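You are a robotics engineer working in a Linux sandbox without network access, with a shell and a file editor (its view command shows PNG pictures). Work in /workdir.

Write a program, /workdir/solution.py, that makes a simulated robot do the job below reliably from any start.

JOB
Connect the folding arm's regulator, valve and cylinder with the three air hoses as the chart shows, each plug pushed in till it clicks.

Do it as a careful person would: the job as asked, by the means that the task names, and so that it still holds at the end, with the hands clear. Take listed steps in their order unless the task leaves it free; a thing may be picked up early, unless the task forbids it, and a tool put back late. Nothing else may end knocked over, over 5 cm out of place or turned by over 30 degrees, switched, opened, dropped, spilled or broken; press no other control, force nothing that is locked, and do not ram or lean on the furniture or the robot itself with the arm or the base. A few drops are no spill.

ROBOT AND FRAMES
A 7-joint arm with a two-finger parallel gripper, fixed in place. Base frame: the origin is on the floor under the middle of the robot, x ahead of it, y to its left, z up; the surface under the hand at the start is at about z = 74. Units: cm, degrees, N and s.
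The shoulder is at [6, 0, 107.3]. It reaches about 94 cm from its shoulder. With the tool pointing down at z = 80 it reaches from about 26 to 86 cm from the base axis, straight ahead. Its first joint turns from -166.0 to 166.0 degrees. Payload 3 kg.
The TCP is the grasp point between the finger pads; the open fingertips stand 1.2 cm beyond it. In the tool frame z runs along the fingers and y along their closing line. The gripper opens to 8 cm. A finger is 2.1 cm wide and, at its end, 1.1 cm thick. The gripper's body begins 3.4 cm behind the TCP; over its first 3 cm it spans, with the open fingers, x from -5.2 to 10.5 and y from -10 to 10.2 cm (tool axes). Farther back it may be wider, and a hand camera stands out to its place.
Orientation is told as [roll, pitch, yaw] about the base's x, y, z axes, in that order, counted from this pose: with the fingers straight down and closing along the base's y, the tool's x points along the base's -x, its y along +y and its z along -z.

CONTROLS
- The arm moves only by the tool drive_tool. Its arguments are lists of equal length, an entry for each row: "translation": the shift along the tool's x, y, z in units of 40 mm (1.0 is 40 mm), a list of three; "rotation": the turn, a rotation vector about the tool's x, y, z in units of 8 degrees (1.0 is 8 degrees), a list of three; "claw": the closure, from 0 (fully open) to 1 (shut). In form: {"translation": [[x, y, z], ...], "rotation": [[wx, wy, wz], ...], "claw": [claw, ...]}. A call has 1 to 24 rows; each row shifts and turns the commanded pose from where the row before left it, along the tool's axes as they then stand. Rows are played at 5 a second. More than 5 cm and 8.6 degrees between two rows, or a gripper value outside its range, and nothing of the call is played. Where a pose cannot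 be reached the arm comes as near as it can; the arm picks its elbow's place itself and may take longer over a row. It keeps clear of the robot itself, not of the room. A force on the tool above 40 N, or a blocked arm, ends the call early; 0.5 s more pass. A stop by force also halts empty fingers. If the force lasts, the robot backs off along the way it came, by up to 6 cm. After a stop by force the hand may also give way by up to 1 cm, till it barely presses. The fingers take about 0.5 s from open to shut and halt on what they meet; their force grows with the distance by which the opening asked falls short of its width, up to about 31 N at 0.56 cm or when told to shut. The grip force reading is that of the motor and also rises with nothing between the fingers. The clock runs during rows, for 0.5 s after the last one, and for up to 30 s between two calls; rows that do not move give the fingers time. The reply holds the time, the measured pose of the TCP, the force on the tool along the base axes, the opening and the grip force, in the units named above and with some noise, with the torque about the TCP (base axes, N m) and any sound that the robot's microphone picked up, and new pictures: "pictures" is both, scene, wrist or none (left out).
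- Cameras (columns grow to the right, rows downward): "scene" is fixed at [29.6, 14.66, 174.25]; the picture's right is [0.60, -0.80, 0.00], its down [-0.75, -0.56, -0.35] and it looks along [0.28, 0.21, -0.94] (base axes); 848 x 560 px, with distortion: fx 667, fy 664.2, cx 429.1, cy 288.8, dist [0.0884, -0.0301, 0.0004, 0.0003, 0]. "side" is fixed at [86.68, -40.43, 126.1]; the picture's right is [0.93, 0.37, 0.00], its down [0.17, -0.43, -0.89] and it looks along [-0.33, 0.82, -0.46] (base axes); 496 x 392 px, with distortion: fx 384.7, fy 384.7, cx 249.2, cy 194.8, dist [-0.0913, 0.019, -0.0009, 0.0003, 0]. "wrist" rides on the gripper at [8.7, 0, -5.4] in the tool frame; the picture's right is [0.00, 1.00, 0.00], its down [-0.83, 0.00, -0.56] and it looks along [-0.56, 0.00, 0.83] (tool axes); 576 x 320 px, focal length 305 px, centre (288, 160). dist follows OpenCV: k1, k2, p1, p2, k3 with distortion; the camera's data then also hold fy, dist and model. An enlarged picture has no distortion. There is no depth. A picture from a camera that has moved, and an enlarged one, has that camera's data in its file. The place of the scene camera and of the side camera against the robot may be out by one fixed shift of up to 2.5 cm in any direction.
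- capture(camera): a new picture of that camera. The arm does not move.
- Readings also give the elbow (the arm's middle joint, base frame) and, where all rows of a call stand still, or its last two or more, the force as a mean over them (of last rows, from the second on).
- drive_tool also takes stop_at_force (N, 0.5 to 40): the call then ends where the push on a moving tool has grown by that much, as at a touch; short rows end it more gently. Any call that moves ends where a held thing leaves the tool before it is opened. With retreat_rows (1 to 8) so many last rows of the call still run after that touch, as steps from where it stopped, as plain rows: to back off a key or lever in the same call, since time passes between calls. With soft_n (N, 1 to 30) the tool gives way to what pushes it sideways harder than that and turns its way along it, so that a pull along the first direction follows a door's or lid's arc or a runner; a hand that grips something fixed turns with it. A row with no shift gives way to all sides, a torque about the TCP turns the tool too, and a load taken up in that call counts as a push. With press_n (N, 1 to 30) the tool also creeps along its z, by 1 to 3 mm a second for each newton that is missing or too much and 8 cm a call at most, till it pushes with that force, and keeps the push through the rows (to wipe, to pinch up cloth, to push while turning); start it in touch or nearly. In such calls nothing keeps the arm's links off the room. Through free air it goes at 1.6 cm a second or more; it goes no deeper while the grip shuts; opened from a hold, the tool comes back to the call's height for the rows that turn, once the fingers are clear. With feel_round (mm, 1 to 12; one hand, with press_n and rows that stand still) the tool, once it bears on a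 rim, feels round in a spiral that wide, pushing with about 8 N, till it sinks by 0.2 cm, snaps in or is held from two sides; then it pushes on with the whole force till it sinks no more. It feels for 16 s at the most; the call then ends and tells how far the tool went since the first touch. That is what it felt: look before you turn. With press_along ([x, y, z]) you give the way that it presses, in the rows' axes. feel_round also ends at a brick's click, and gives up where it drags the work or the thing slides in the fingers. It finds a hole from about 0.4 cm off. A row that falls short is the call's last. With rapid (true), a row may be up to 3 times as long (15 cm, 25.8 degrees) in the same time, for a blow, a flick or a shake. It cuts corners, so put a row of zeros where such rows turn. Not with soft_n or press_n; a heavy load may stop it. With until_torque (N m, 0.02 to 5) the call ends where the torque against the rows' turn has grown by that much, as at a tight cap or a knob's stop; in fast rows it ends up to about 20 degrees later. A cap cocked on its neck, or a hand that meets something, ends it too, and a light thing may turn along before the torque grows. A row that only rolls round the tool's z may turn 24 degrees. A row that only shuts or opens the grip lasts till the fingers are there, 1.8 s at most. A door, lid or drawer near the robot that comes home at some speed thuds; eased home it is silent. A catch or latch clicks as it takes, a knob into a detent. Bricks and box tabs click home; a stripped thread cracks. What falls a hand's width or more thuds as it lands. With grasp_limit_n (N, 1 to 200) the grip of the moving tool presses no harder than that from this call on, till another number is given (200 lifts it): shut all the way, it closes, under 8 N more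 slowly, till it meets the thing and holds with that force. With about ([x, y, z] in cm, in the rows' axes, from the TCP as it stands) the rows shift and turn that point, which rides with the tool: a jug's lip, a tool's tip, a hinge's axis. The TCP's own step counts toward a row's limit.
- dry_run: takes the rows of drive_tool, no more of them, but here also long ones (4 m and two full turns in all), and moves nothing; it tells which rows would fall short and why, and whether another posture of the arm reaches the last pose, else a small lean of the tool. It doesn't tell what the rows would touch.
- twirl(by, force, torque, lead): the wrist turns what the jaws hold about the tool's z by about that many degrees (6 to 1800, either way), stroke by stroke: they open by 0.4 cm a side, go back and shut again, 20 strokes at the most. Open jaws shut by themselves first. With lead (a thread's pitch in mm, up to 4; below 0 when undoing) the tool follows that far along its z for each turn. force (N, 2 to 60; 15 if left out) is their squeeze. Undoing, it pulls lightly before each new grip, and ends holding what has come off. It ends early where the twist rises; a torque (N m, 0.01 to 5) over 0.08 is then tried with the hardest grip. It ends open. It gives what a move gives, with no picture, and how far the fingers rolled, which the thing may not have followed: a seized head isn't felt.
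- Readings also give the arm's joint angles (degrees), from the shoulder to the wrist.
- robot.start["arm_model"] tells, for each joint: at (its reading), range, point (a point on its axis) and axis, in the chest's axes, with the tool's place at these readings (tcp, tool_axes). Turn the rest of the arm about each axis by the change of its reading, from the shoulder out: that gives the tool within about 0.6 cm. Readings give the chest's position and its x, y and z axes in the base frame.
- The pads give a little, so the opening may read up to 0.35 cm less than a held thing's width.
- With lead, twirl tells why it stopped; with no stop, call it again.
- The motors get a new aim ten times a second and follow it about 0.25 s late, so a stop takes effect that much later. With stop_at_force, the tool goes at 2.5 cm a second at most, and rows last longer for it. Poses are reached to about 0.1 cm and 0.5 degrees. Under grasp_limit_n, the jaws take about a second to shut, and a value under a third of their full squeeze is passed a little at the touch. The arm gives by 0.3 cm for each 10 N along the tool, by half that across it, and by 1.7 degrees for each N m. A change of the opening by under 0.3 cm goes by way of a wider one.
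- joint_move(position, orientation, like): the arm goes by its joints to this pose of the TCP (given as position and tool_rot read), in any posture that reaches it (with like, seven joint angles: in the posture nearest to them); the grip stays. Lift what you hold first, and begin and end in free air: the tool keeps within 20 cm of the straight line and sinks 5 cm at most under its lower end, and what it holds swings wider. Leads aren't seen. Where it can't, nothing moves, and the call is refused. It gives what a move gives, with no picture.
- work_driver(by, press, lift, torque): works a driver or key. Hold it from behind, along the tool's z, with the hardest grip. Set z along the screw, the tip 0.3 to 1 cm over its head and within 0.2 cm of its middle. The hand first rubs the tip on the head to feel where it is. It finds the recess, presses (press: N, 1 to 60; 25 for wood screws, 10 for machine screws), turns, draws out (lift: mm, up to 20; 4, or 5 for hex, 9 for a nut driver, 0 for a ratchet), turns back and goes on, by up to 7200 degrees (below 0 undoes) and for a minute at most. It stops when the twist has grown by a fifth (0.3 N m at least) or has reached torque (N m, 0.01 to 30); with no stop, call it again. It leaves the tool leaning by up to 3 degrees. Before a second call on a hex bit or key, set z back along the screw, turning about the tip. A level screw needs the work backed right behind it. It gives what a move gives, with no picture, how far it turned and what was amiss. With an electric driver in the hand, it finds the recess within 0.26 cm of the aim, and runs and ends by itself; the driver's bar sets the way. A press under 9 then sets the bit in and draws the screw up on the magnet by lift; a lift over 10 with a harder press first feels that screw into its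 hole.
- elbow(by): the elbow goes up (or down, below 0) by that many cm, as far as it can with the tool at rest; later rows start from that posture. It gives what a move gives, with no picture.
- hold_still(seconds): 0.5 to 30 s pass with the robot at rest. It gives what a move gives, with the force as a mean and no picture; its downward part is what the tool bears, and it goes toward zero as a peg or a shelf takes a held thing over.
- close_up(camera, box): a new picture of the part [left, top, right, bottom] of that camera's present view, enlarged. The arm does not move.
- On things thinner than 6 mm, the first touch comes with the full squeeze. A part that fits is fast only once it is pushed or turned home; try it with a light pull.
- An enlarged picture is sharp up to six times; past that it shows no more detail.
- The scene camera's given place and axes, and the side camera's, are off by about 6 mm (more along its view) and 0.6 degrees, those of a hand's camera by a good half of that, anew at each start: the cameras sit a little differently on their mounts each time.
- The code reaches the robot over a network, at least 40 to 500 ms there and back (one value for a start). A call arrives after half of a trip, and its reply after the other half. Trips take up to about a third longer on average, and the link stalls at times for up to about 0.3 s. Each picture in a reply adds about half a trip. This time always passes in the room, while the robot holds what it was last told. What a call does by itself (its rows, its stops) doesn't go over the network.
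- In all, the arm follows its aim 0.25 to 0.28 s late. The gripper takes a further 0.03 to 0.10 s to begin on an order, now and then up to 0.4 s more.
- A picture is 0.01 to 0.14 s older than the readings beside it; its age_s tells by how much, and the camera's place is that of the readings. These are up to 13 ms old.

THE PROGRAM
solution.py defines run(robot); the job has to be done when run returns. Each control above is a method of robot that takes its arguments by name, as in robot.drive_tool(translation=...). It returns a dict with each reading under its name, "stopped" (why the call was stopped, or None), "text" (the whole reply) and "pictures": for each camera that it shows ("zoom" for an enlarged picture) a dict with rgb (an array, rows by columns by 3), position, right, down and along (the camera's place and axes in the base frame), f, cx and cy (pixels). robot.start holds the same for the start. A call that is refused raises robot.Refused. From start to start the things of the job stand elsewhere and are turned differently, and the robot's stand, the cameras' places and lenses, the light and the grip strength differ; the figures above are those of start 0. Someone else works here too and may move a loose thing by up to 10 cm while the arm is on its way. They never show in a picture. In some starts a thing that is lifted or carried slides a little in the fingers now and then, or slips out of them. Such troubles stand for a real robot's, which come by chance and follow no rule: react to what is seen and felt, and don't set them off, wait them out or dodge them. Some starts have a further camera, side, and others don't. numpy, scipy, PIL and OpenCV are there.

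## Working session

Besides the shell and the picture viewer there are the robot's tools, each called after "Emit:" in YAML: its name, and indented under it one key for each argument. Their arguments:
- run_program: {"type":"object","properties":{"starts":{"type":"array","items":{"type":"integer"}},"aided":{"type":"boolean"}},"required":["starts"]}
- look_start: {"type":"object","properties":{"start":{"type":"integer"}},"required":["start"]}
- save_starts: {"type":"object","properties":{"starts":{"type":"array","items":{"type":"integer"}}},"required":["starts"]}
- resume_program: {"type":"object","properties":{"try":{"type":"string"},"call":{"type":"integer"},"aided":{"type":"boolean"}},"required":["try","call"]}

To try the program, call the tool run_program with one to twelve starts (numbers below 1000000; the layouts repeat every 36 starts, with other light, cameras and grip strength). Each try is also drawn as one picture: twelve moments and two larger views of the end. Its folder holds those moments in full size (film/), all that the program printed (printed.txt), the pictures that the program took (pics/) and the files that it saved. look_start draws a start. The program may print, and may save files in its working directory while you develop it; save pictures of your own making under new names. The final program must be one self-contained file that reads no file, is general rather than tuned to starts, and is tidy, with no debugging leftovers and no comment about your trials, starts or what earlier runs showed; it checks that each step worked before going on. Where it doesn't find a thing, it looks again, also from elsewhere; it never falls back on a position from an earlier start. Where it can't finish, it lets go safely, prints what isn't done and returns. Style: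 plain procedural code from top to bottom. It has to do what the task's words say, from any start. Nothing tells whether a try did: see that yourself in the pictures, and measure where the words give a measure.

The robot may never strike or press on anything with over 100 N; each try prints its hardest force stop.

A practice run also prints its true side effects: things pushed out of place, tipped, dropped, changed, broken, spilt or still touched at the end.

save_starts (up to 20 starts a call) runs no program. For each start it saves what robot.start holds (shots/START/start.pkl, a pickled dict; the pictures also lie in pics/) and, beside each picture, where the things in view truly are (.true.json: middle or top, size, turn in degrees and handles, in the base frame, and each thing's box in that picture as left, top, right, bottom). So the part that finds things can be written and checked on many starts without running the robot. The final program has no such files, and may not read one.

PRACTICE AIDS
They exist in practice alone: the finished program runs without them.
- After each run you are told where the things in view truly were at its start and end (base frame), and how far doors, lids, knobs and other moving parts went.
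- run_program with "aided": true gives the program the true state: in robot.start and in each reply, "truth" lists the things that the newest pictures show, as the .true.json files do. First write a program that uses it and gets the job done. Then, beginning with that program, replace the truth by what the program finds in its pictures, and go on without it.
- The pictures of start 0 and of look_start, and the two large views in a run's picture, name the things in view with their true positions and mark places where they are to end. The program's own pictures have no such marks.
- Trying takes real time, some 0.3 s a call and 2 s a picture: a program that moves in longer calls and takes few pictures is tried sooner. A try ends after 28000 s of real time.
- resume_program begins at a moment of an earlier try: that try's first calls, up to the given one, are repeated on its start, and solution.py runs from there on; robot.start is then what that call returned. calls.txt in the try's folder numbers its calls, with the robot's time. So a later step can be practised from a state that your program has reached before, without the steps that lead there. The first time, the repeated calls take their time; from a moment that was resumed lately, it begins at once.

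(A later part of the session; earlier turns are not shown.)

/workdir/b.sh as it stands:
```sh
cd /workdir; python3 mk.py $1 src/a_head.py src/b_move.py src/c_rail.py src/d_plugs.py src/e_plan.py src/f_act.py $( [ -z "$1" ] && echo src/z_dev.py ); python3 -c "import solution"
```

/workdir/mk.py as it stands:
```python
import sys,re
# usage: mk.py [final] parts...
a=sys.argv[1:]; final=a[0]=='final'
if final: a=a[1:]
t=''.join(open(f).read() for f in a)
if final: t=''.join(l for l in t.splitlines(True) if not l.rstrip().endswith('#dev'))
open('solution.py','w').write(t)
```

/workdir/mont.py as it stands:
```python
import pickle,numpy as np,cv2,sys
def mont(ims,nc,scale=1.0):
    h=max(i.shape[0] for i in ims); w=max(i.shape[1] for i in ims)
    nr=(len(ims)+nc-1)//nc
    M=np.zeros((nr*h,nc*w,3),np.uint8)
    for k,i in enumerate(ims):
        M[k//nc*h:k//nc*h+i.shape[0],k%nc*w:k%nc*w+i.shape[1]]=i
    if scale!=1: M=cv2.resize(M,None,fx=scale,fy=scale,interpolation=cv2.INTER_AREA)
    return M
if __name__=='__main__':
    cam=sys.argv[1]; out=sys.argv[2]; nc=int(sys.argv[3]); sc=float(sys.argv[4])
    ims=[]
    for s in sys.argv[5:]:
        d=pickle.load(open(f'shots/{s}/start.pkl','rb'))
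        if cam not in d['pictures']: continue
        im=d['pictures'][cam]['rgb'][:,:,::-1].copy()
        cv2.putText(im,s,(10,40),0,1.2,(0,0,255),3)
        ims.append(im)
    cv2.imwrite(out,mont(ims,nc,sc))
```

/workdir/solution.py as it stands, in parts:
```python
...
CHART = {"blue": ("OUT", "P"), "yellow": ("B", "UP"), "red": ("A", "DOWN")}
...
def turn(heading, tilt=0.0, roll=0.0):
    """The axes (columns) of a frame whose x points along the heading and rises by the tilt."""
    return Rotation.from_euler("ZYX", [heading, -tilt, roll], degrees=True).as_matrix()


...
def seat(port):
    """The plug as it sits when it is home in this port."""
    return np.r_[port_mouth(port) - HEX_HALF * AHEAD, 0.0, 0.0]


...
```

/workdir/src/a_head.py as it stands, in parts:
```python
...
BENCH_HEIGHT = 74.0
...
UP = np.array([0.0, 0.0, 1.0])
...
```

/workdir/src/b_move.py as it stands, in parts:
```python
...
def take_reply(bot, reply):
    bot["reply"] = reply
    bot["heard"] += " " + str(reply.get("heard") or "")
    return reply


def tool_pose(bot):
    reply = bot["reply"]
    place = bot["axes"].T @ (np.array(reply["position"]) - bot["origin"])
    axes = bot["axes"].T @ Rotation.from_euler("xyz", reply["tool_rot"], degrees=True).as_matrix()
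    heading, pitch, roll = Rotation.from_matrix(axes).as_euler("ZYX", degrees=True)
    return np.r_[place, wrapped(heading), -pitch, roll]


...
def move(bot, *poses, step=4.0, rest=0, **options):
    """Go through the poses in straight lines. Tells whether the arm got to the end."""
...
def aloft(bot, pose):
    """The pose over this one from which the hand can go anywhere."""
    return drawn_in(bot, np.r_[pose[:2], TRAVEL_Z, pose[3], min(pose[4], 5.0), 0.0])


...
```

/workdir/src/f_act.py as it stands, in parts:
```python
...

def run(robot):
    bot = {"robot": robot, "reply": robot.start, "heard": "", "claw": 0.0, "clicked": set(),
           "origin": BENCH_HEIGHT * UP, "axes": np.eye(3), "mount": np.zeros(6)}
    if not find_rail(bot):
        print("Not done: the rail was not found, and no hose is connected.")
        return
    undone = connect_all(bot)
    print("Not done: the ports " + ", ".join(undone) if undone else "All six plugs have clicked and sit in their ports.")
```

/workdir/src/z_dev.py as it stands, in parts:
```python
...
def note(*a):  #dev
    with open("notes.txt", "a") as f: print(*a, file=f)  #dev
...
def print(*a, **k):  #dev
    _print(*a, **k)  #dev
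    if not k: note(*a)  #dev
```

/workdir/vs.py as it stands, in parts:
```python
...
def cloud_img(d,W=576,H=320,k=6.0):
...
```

View /workdir/v/a.png

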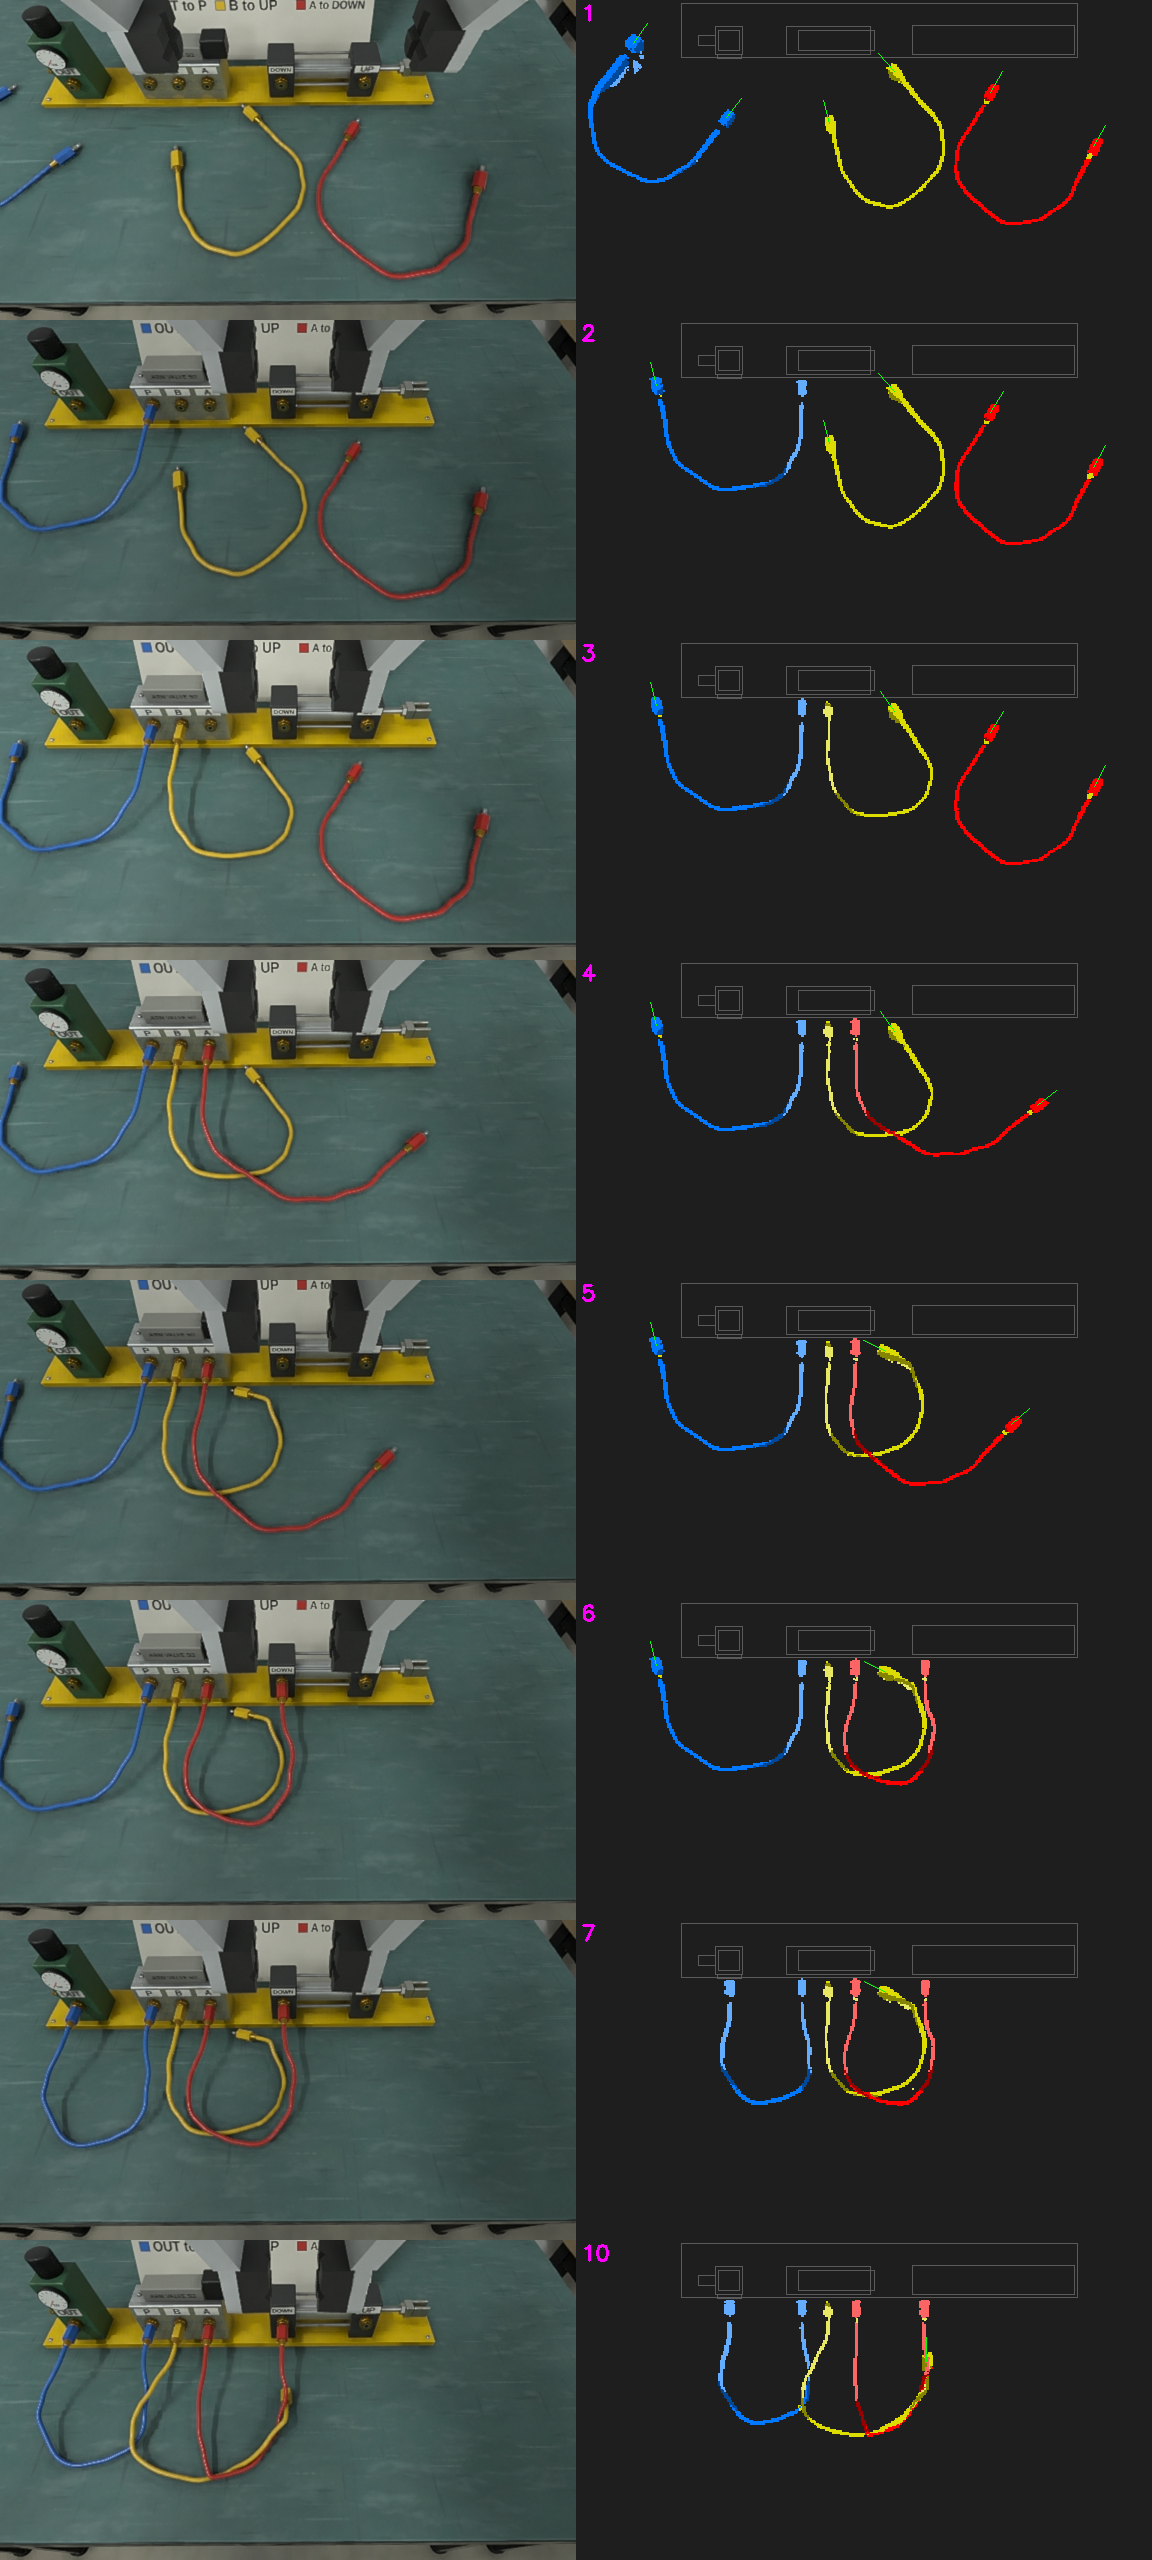

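```bash
cd /workdir; awk '/^round 4 /,/^UP: /' runs/014_start13/notes.txt | cut -c1-170; awk '/^round 12 /,/^DOWN: /' runs/014_start13/notes.txt | cut -c1-170; grep "port DOWN" runs/014_start13/notes.txt | cut -c1-60 | tail -n 12
```

```text
round 4 UP(-2,-11,36|0.6,30,3.4,-22) OUT(-1,29,13|0.6,30,3.4,-22) DOWN(-14,-35,-52|0.6,20,3.2,0)
   mv [ -2.2 -11.4  14.   13.7  30.3  -0.3] [9.2, 38.9, 24.4, 106.7, 4.6, 10.9, -37.8] [-0.6, -0.1, -0.2] 3.34 
   mv [ -2.4 -11.4   7.7  13.5  30.1   0.3] [9.9, 46.6, 23.5, 104.5, 3.5, 6.3, -39.1] [0.8, 0.5, 0.0] 3.34 
   hover [ -1.87 -11.07   0.73  35.49  -0.51] [0.08 0.07 0.08 0.08 0.1  0.05] [ -1.79 -10.96   0.7   36.06   0.  ]
   mv [ -2.3 -11.3   3.5  13.6  29.6  -0. ] [11.7, 52.1, 21.8, 101.6, 2.6, 3.8, -39.4] [0.3, -0.1, -0.1] 3.34 
   mv [ -2.3 -11.4   3.6  13.5  30.1   0.2] [10.8, 52.2, 22.6, 101.8, 2.6, 3.6, -39.9] [0.9, 0.7, -0.3] 3.34 
   mv [ -2.3 -11.4   2.   13.5  29.8   0.1] [11.5, 54.2, 21.9, 100.6, 2.3, 3.0, -39.8] [0.5, -0.4, 3.8] 3.34 
   down [ 0.01 -0.    0.26 -0.04 -0.2   0.1 ]
   gap 1.7
   mv [ -4.  -29.1   6.4  -0.   30.1  -0.3] [2.2, 53.0, 19.1, 92.3, 5.7, 10.6, -39.7] [-0.8, 0.5, -0.6] 1.34 
   mv [ -4.  -29.    6.4  -0.   30.1  -0.3] [2.2, 53.0, 19.1, 92.3, 5.7, 10.6, -39.7] [-0.1, -0.5, 0.1] 1.34 
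   mv [ -3.9 -28.9   6.5  -0.3  29.8   0.2] [2.3, 53.0, 19.1, 92.0, 5.8, 11.4, -39.4] [0.2, 0.7, 0.2] 1.34 
   mv [ -3.9 -29.1   6.5  -0.3  29.8   0.1] [2.2, 53.1, 19.1, 91.8, 5.8, 11.5, -39.5] [0.1, -0.7, -0.7] 1.34 
   mv [ -1.8 -29.    6.6   0.1  29.8  -0. ] [4.6, 55.4, 17.8, 86.5, 5.2, 14.0, -38.1] [-0.3, -0.2, 0.5] 1.35 
   stop: 14: the force on the tool changed b [ -1.8 -29.    6.6   0.1  29.8  -0. ] goal [ -1.2 -29.    6.5   0.   29.9   0. ]
   push [ 0.21  0.01  0.08  0.06 -0.1  -0.  ] 
   mv [ -2.4 -29.    6.6   0.5  30.   -0.4] [3.8, 54.8, 18.3, 88.3, 5.2, 12.8, -38.9] [-0.3, -0.3, -0.3] 1.35 
   feel [ 1.81  0.07  0.45 -0.74 -8.    0.8 ]  it sank and bears agai
   mv [ -2.2 -29.    6.6  -0.   29.7  -0.1] [4.2, 54.8, 18.0, 87.7, 5.1, 13.4, -38.0] [-0.2, 0.1, -0.8] 1.38 
   feel [ 1.83  0.02  0.48 -1.24 -2.5   2.3 ]  
   mv [ -2.3 -11.    9.2  14.1  29.7   0.4] [9.9, 44.8, 23.9, 104.9, 3.0, 8.1, -38.3] [-0.7, 0.6, -0.4] 1.38 
   mv [ -2.4 -10.9   5.3  14.1  29.7   0.4] [10.6, 49.8, 23.1, 103.1, 2.2, 5.2, -39.0] [0.6, -0.3, 1.2] 1.38 
   stop: 12: the force on the tool changed b [ -2.4 -10.9   5.3  14.1  29.7   0.4] goal [ -2.3 -11.    2.1  14.1  29.7   0.4]
   mv [ -4.3 -11.3   8.6  14.   29.7   0.4] [7.1, 43.6, 25.5, 109.2, 2.7, 5.7, -39.4] [0.9, -0.2, -0.7] 2.35 
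   mv [ -6.3 -11.8  12.1  14.1  29.7   0.4] [2.7, 37.4, 28.8, 114.7, 3.6, 7.0, -40.1] [0.5, -0.1, 0.7] 2.35 
UP: it did not click
round 12 UP(-11,-22,-16|-0.8,20,3.2,0)
   mv [ -5.3 -15.8  18.2  -0.2  20.1   0.2] [13.4, 30.5, 15.3, 106.6, -2.3, 24.8, -17.4] [1.0, -0.3, 0.9] 2.56 
   mv [ -5.3 -16.2  12.   -0.2  20.    0.2] [14.4, 37.2, 13.8, 105.9, -3.7, 19.0, -17.4] [0.5, 0.7, -0.5] 2.56 
   mv [ -2.2 -16.    8.2   0.5  20.2  -0.2] [17.3, 45.5, 12.0, 97.4, -5.1, 18.8, -16.5] [0.3, 0.2, -0.2] 2.56 
   mv [ -2.3 -16.1   7.8  -0.1  19.5  -0.1] [17.7, 45.8, 11.5, 96.9, -5.1, 19.5, -15.8] [0.4, 0.4, -0.3] 2.56 
   mv [ -2.3 -15.9   6.1  -0.   20.2  -0.2] [18.0, 47.8, 11.3, 96.7, -5.3, 17.1, -15.9] [0.1, 0.2, -0.4] 2.56 
   down [-0.02  0.12 -0.01 -0.04  0.2  -0.2 ]
   gap 1.4
   mv [ -1.8 -15.9   6.1  -0.1  19.6  -0. ] [18.3, 48.6, 11.2, 94.9, -5.2, 18.7, -15.7] [0.1, -0.3, 0.3] 1.36 
   stop: 8: the force on the tool changed by [ -1.8 -15.9   6.1  -0.1  19.6  -0. ] goal [ -0.5 -16.    6.1   0.   20.    0. ]
   mv [ -3.2 -16.    9.8   0.1  20.3   0.1] [16.1, 42.4, 12.9, 100.4, -4.6, 19.0, -16.7] [0.2, 0.0, -0.3] 2.37 
DOWN: it did not click
  port DOWN 0.0 [0.09 0.21 0.32 0.12]
  port DOWN -0.1 [0.08 0.19 0.28 0.11]
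  port DOWN -0.1 [0.07 0.17 0.26 0.12]
  port DOWN -0.1 [0.16 0.15 0.31 0.11]
  port DOWN -0.1 [0.09 0.16 0.29 0.12]
  port DOWN -0.4 [0.13 0.12 0.27 0.1 ]
  port DOWN 0.0 [0.11 0.21 0.28 0.1 ]
  port DOWN 0.0 [0.14 0.18 0.27 0.12]
  port DOWN 0.0 [0.08 0.19 0.29 0.11]
  port DOWN 0.0 [0.07 0.17 0.29 0.12]
  port DOWN 0.0 [0.16 0.18 0.29 0.14]
  port DOWN 0.0 [0.13 0.18 0.3  0.13]
```

```bash
cd /workdir; cat >> src/z_dev.py <<'E'
_run = run  #dev
def run(robot):  #dev
    if robot.start["time"] < 1: return _run(robot)  #dev
    import re  #dev
    name = open("/workdir/resume.txt").read().split()[0]  #dev
    d = pickle.load(open(f"/workdir/runs/{name}/scene01.pkl", "rb"))  #dev
    line = [l for l in open(f"/workdir/runs/{name}/notes.txt") if l.startswith("ports")][-1]  #dev
    note(line.strip())  #dev
    mount = np.array(re.search(r"\[(.*)\]", line).group(1).split(), float)[4:]  #dev
    bot = new_state(robot); bot.update(origin=d["origin"], axes=d["axes"], mount=mount, claw=1 - robot.start["finger_gap"] / 8)  #dev
    exec(open("/workdir/resume_do.py").read(), globals(), {"bot": bot, "robot": robot})  #dev
E
python3 - <<'E'
p='/workdir/src/f_act.py'; s=open(p).read()
s=s.replace('''def run(robot):
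    bot = {"robot": robot, "reply": robot.start, "heard": "", "claw": 0.0, "clicked": set(),
           "origin": BENCH_HEIGHT * UP, "axes": np.eye(3), "mount": np.zeros(6)}
''','''def new_state(robot):
    return {"robot": robot, "reply": robot.start, "heard": "", "claw": 0.0, "clicked": set(),
            "origin": BENCH_HEIGHT * UP, "axes": np.eye(3), "mount": np.zeros(6)}


def run(robot):
    bot = new_state(robot)
''')
open(p,'w').write(s)
E
sh b.sh; echo 014_start14 > resume.txt; awk '$2>135 && $2<175' runs/014_start14/calls.txt
cat > resume_do.py <<'E'
def show(t): print(t, tool_pose(bot).round(1), bot["reply"]["joint angles"], bot["reply"]["elbow"], round(bot["reply"]["time"]))
show("start")
for g in (np.array([-24.3, 7, 1.7+3, -29.5, 22, 0]), np.array([-16.1, 17.4, 1.8+3, 41.6, 30, 0]), np.array([-27., -5, 1.8+3, 30, 22, 0])):
    move(bot, aloft(bot, g)); show("aloft")
    take_reply(bot, robot.elbow(by=15)); show("elbow"); 
    for z in (14, 8, g[2]):
        move(bot, np.r_[g[:2], z, g[3:]], step=1.0); show("down")
    move(bot, np.r_[g[:2], 9, g[3:]], step=2.0); show("lift")
    move(bot, np.r_[-13, g[1], 9, 0, g[4], 0], step=2.0); show("carry")
    move(bot, np.r_[-13, g[1], 24, 0, 5, 0]); show("up")
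print(bot["reply"]["text"][:300])
E
```

```text
56 136.2 s drive_tool
57 136.7 s capture
58 141.6 s drive_tool
59 142.0 s capture
60 153.8 s drive_tool
61 157.6 s drive_tool
62 158.0 s capture
63 161.8 s drive_tool
64 164.4 s drive_tool
65 166.1 s drive_tool
66 174.5 s drive_tool
```

Emit:
resume_program:
  try: "014_start14"
  call: 59
  aided: true

```text
start 14: the program crashed; ended at 138 s after 0 calls; force stops 0; side effects: none; picture: runs/015_start14/film.png
truly, at the start (base frame, cm): blue air hose middle [25.2, 29.1, 74.2]; blue hose plug middle [34.6, 41.5, 74.7], turned -77.0 degrees; blue hose plug middle [39.2, 22.1, 74.7], turned -76.0 degrees; red air hose middle [71.0, -7.4, 74.4]; red hose plug middle [64.0, 6.5, 74.7], turned -13.0 degrees; red hose plug middle [83.5, 2.0, 74.7], turned -13.0 degrees; yellow air hose middle [46.4, 18.1, 74.4]; yellow hose plug middle [55.2, 32.3, 74.7], turned -77.0 degrees; yellow hose plug middle [59.7, 12.8, 74.7], turned -77.0 degrees
truly, at the end (base frame, cm): blue air hose middle [25.2, 29.1, 74.2]; blue hose plug middle [34.6, 41.5, 74.7], turned -77.0 degrees; blue hose plug middle [39.2, 22.1, 74.7], turned -76.0 degrees; red air hose middle [71.0, -7.4, 74.4]; red hose plug middle [64.0, 6.5, 74.7], turned -13.0 degrees; red hose plug middle [83.5, 2.0, 74.7], turned -13.0 degrees; yellow air hose middle [51.5, 16.3, 75.8]; yellow hose plug middle [59.7, 33.5, 79.2], turned -45.0 degrees; yellow hose plug middle [62.9, 10.9, 74.7], turned -71.0 degrees; hose chart middle [95.8, 35.8, 87.3], turned -45.0 degrees
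Traceback (most recent call last):
  File "solution.py", line 1053, in run
    exec(open("/workdir/resume_do.py").read(), globals(), {"bot": bot, "robot": robot})  #dev
    ~~~~^^^^^^^^^^^^^^^^^^^^^^^^^^^^^^^^^^^^^^^^^^^^^^^^^^^^^^^^^^^^^^^^^^^^^^^^^^^^^^^
  File "<string>", line 2, in <module>
  File "<string>", line 1, in show
NameError: name 'bot' is not defined
```

```bash
cd /workdir; sed -i 's|globals(), {"bot": bot, "robot": robot})|dict(globals(), bot=bot, robot=robot))|' src/z_dev.py; sh b.sh
```

```text
(no output)
```

Emit:
resume_program:
  try: "014_start14"
  call: 59
  aided: true

```text
start 14: the program ran to its end; ended at 194 s after 24 calls; force stops 0; side effects: none; picture: runs/016_start14/film.png
truly, at the start (base frame, cm): blue air hose middle [25.2, 29.1, 74.2]; blue hose plug middle [34.6, 41.5, 74.7], turned -77.0 degrees; blue hose plug middle [39.2, 22.1, 74.7], turned -76.0 degrees; red air hose middle [71.0, -7.4, 74.4]; red hose plug middle [64.0, 6.5, 74.7], turned -13.0 degrees; red hose plug middle [83.5, 2.0, 74.7], turned -13.0 degrees; yellow air hose middle [46.4, 18.1, 74.4]; yellow hose plug middle [55.2, 32.3, 74.7], turned -77.0 degrees; yellow hose plug middle [59.7, 12.8, 74.7], turned -77.0 degrees
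truly, at the end (base frame, cm): blue air hose middle [25.2, 29.1, 74.2]; blue hose plug middle [34.6, 41.5, 74.7], turned -77.0 degrees; blue hose plug middle [39.2, 22.1, 74.7], turned -76.0 degrees; red air hose middle [71.0, -7.4, 74.4]; red hose plug middle [64.0, 6.5, 74.7], turned -13.0 degrees; red hose plug middle [83.5, 2.0, 74.7], turned -13.0 degrees; yellow air hose middle [51.5, 16.3, 75.8]; yellow hose plug middle [59.7, 33.5, 79.2], turned -45.0 degrees; yellow hose plug middle [62.9, 10.9, 74.7], turned -71.0 degrees; hose chart middle [95.8, 35.8, 87.3], turned -45.0 degrees
128.1, -32.3, 118.7] [18.78, 16.52, 132.29] 158
elbow [-13.5   7.7  14.1   3.3  17.1  -0.1] [-111.2, -28.7, 134.8, 119.8, -128.1, -32.4, 118.8] [18.86, 17.21, 132.18] 159
down [-16.   17.5  14.   41.7  29.7   0. ] [-129.6, -20.4, 157.3, 136.1, -100.5, -32.7, 51.2] [19.96, 11.97, 134.1] 162
down [-16.1  17.4   8.   41.4  30.1  -0.1] [-134.6, -28.3, 162.8, 140.3, -79.3, -32.8, 27.9] [23.1, 13.95, 130.88] 164
down [-16.2  17.4   5.   41.6  28.8  -0. ] [-134.7, -32.8, 163.7, 139.7, -73.8, -33.0, 22.4] [24.31, 15.49, 129.57] 166
lift [-16.   17.3   8.7  41.6  30.7  -0.1] [-134.6, -27.6, 162.4, 140.1, -80.8, -33.4, 29.1] [22.85, 13.49, 131.65] 169
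carry [-13.   17.4   9.    0.2  30.4   0.4] [-105.5, -24.7, 149.4, 150.7, -25.3, -25.4, 30.2] [15.15, 17.61, 133.07] 172
   stop:  [-13.   17.4  14.5  -0.2  21.4   0.4] goal [-13.   17.4  24.    0.    5.    0. ]
up [-13.   17.4  14.5  -0.2  21.4   0.4] [-83.5, -32.4, 117.1, 127.0, -111.1, -31.6, 119.2] [11.19, 20.66, 131.81] 175
   stop:  [-17.2  10.8  17.2   9.   17.2   0.3] goal [-27.  -5.  24.  30.   5.   0.]
aloft [-17.2  10.8  17.2   9.   17.2   0.3] [-98.5, -21.2, 125.0, 127.2, -131.6, -33.1, 117.0] [14.85, 14.42, 135.04] 176
elbow [-17.2  10.9  17.2   9.   17.1   0.3] [-98.4, -21.3, 124.9, 127.2, -131.6, -33.2, 117.1] [14.94, 14.6, 134.59] 178
   stop:  [-26.2  -3.6  14.2  27.9  21.3  -0.3] goal [-27.  -5.  14.  30.  22.   0.]
down [-26.2  -3.6  14.2  27.9  21.3  -0.3] [-163.7, -16.5, 163.4, 134.7, -129.4, -32.8, 63.8] [22.7, 2.29, 135.45] 182
down [-27.   -5.    7.9  30.1  22.   -0.2] [-164.8, -26.5, 159.7, 137.2, -110.2, -32.6, 37.3] [26.58, 2.78, 132.06] 185
down [-26.9  -5.1   4.9  30.   22.   -0.2] [-164.8, -31.3, 159.5, 138.1, -100.3, -32.5, 26.8] [28.93, 3.09, 130.3] 187
lift [-27.   -4.9   8.9  29.9  21.6  -0.3] [-162.2, -25.1, 157.5, 136.9, -112.6, -33.2, 40.8] [26.52, 3.36, 132.81] 189
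carry [-13.1  -5.    9.1   0.2  22.    0.6] [-138.3, -35.7, 145.7, 118.3, -106.6, -31.7, 85.6] [26.89, 12.77, 129.06] 191
   stop:  [-13.1  -5.   13.    0.2  17.7   0.5] goal [-13.  -5.  24.   0.   5.   0.]
up [-13.1  -5.   13.    0.2  17.7   0.5] [-144.5, -31.6, 156.0, 108.4, -138.8, -33.2, 117.9] [26.73, 10.49, 130.29] 194
time: 193.5
position: [54.78, 21.37, 87.02]
tool_rot: [0.5, -17.7, 45.2]
contact_force: [0.6, -0.7, -0.5]
wrist_torque: [-0.01, -0.02, -0.02]
finger_gap: 2.53
finger_force: 0.1
joint angles: [-144.5, -31.6, 156.0, 108.4, -138.8, -33.2, 117.9]
elbow: [26.73, 10.49, 130.29]
out of reach, approached as
```

```bash
cd /workdir; head -12 runs/016_start14/printed.txt | cut -c1-170; python3 - <<'E'
import pickle
d=pickle.load(open('/workdir/shots/14/start.pkl','rb'))
m=d['arm_model']
print({k:(v if k!='joints' else '') for k,v in m.items()} if isinstance(m,dict) else m)
if isinstance(m,dict) and 'joints' in m:
    for j in m['joints']: print(j)
print([k for k in d])
E
```

```text
start [ 0.1  1.6 33.2 90.3 -0.   0.1] [-0.3, 20.2, 39.0, 96.5, -13.6, 68.3, -93.1] [22.58, 4.92, 134.83] 138
aloft [-24.4   7.   24.  -29.9   5.2   0.2] [-4.0, -28.1, 41.2, 156.8, 24.8, 42.7, 1.3] [-2.85, 5.95, 138.24] 143
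elbow [-24.3   7.   24.1 -29.7   5.1   0.1] [20.7, -22.6, 14.9, 157.6, 6.4, 39.6, 14.7] [0.94, 0.46, 139.5] 145
down [-24.3   7.1  14.  -29.4  21.7  -0.2] [-30.8, -10.0, 63.8, 168.5, -23.2, -5.1, 42.2] [8.18, 7.27, 138.84] 148
down [-24.3   7.    8.  -29.1  22.5  -0.1] [-89.7, -20.6, 123.5, 166.0, -24.7, -20.7, 47.6] [12.85, 15.36, 135.24] 150
down [-24.3   6.9   4.8 -29.7  22.    0.3] [-98.2, -29.2, 132.5, 163.2, -26.3, -27.1, 52.5] [14.79, 19.09, 132.11] 152
lift [-24.2   7.    9.  -29.5  21.7  -0.1] [-86.6, -17.4, 120.0, 166.1, -24.6, -17.1, 46.7] [12.04, 13.89, 136.02] 153
carry [-13.    6.9   9.   -0.2  22.1   0.3] [-126.2, -27.7, 148.5, 130.0, -99.5, -20.9, 87.3] [21.79, 14.43, 132.03] 156
   stop:  [-13.1   7.   13.4   0.3  17.4  -0. ] goal [-13.   7.  24.   0.   5.   0.]
up [-13.1   7.   13.4   0.3  17.4  -0. ] [-109.4, -31.2, 131.5, 120.0, -123.0, -33.2, 117.0] [18.7, 17.95, 131.58] 157
   stop:  [-13.5   7.7  14.1   3.4  17.2  -0.2] goal [-16.1  17.4  24.   41.6   5.    0. ]
aloft [-13.5   7.7  14.1   3.4  17.2  -0.2] [-111.2, -28.6, 134.9, 119.8, -128.1, -32.3, 118.7] [18.78, 16.52, 132.29] 158
{'at': [5.71, -37.96, 1.32, 146.41, 0.86, 71.54, 6.49], 'range': [[-164.0, 164.0], [-99.0, 99.0], [-164.0, 164.0], [6.0, 174.0], [-164.0, 164.0], [-33.0, 179.0], [-209.0, 119.0]], 'point': [[6.0, 0.0, 0.0], [6.0, 0.0, 0.0], [-13.34, -1.94, 24.92], [-6.89, -1.1, 29.99], [31.88, 3.43, 25.65], [31.88, 3.43, 25.65], [40.63, 4.42, 14.95]], 'axis': [[0.0, 0.0, 1.0], [-0.0996, 0.995, 0.0], [-0.612, -0.0612, 0.7885], [-0.1176, 0.993, -0.0141], [0.9425, 0.1071, -0.3167], [-0.1129, 0.9936, 0.0], [-0.0001, 0.0, -1.0]], 'slides': [False, False, False, False, False, False, False], 'tcp': [40.63, 4.42, 4.95], 'tool_axes': [[-1.0, 0.0001, 0.0001], [0.0001, 1.0, 0.0], [-0.0001, 0.0, -1.0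]]}
['stopped', 'text', 'time', 'position', 'tool_rot', 'contact_force', 'wrist_torque', 'finger_gap', 'finger_force', 'joint angles', 'elbow', 'chest position', 'chest axes', 'pictures', 'arm_model']
```

```bash
cd /workdir; python3 - <<'E'
import json,glob,numpy as np
rs=[]
for s in range(26):
    t=json.load(open(glob.glob(f'/workdir/shots/{s}/pics/*scene*.true.json')[0]))
    for th in t['things']:
        if 'plug' in th['name']: rs.append((round(np.hypot(th['centre'][0]-6,th['centre'][1])),s))
rs.sort(); print(rs[:14], rs[-10:])
# planar IK
a=np.hypot(31.6,8.25); b=np.hypot(38.4,8.25); oa=np.degrees(np.arctan2(8.25,31.6)); ob=np.degrees(np.arctan2(8.25,38.4))
def ik(r,z,t):
    T=np.radians(t); al=np.array([np.sin(T),-np.cos(T)]); fw=np.array([np.cos(T),np.sin(T)])
    w=np.array([r,z+74-107.3])-20.7*al-8.8*fw; d=np.linalg.norm(w)
    g=np.degrees(np.arccos((a*a+b*b-d*d)/(2*a*b))); j4=180-g+oa+ob
    up=np.degrees(np.arctan2(w[0],w[1]))-np.degrees(np.arccos((a*a+d*d-b*b)/(2*a*d)))
    j2=up-oa
    return '%4.0f %3.0f %3.0f %2.0f|'%(j2,j4,180-j2-j4-t,d)
for r in (36,40,44,48,52,56):
    for t in (-15,5,22,30):
        print(r,'%3d'%t,*[ik(r,z,t if z<20 else min(t,5)) for z in (24,14,8,2)])
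E
```

```text
[(40, 14), (48, 1), (48, 25), (49, 3), (49, 9), (50, 3), (50, 8), (50, 8), (50, 14), (50, 22), (51, 10), (51, 21), (52, 4), (52, 4)] [(78, 12), (78, 14), (78, 18), (79, 0), (79, 16), (81, 13), (84, 19), (85, 2), (85, 7), (85, 10)]
36 -15  -17 149  63 35|   -3 153  45 33|    7 153  35 33|   19 151  25 34|
36   5  -28 163  40 28|  -10 167  18 25|    4 166   5 26|   19 162  -6 28|
36  22  -28 163  40 28|   -8 176 -10 20|   11 172 -25 22|   29 167 -37 25|
36  30  -28 163  40 28|   -2 178 -26 19|   18 174 -42 22|   36 167 -53 25|
40 -15  -10 142  63 39|    2 146  47 37|   12 146  38 37|   22 144  29 38|
40   5  -20 156  39 31|   -4 160  19 29|    8 159   8 30|   21 156  -2 32|
40  22  -20 156  39 31|   -2 169  -8 24|   13 166 -21 26|   29 161 -32 29|
40  30  -20 156  39 31|    2 171 -23 23|   19 167 -36 25|   34 162 -46 28|
44 -15   -3 134  64 43|    8 138  49 41|   16 138  41 41|   26 136  33 42|
44   5  -13 149  39 35|    2 152  21 33|   12 152  11 34|   24 149   2 35|
44  22  -13 149  39 35|    2 162  -6 28|   16 159 -17 30|   29 155 -26 32|
44  30  -13 149  39 35|    6 164 -20 27|   20 161 -31 29|   34 156 -40 32|
48 -15    3 126  65 47|   13 130  52 45|   21 130  44 45|   30 128  37 46|
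48   5   -6 142  39 39|    7 145  23 37|   16 144  15 38|   27 142   7 39|
48  22   -6 142  39 39|    7 154  -3 32|   19 152 -13 33|   31 148 -21 36|
48  30   -6 142  39 39|   10 157 -17 31|   22 154 -27 32|   35 150 -35 35|
52 -15   10 118  68 51|   19 122  55 49|   26 122  48 49|   34 120  41 50|
52   5    0 134  40 43|   12 137  26 41|   21 136  18 42|   30 134  11 43|
52  22    0 134  40 43|   11 147  -1 36|   22 145  -9 37|   33 141 -16 39|
52  30    0 134  40 43|   13 150 -14 35|   25 148 -22 36|   36 143 -29 38|
56 -15   16 109  70 54|   24 112  58 53|   31 112  52 53|   38 111  46 54|
56   5    6 126  42 47|   17 129  29 45|   25 128  22 46|   34 126  15 47|
56  22    6 126  42 47|   16 139   3 40|   26 138  -5 41|   36 134 -12 43|
56  30    6 126  42 47|   18 143 -10 38|   28 140 -18 40|   38 136 -24 42|
```

```bash
cd /workdir; cat > t_bez.py <<'E'
import pickle,glob,cv2,numpy as np
from solution import *
from vs import cloud_img
from mont import mont
def course(a,b,L=47.):
    part=np.linspace(0,1,40)[:,None]
    span=np.linalg.norm(b[:2]-a[:2])
    end=a[:2]+(b[:2]-a[:2])*min(1,33/span)
    for h in np.arange(5,50,1.):
        c=(1-part)**3*a[:2]+3*(1-part)**2*part*(a[:2]-h*turn(a[3])[:2,0])+3*(1-part)*part**2*(end-h*turn(b[3])[:2,0])+part**3*end
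        if np.linalg.norm(np.diff(c,axis=0),axis=1).sum()>L: break
    return c
ims=[]
for run in ['014_start3','014_start9','014_start13','013_start8']:
    S=[pickle.load(open(f,'rb')) for f in sorted(glob.glob(f'runs/{run}/scene0[1-7].pkl'))]
    n=0
    for s0,s1 in zip(S,S[1:]):
        new=set(s1['in_port'])-set(s0['in_port'])
        if len(new)!=1 or n>=4: continue
        port=new.pop(); col=[c for c in CHART if port in CHART[c]][0]; other=[p for p in CHART[col] if p!=port][0]
        if other in s0['in_port']: b=seat(other)
        else:
            pl=sorted(s0['loose'][col],key=lambda p:-p[1]); b=pl[CHART[col].index(other)]
        im=cloud_img(s1)
        for x,y in course(seat(port),b): cv2.circle(im,(int((42-y)*6),int((10-x)*6)),1,(255,255,255),-1)
        ims.append(im[:260,40:540]); n+=1
cv2.imwrite('v/a.png',mont(ims,4,.8))
E
python3 t_bez.py
```

```text
(no output)
```

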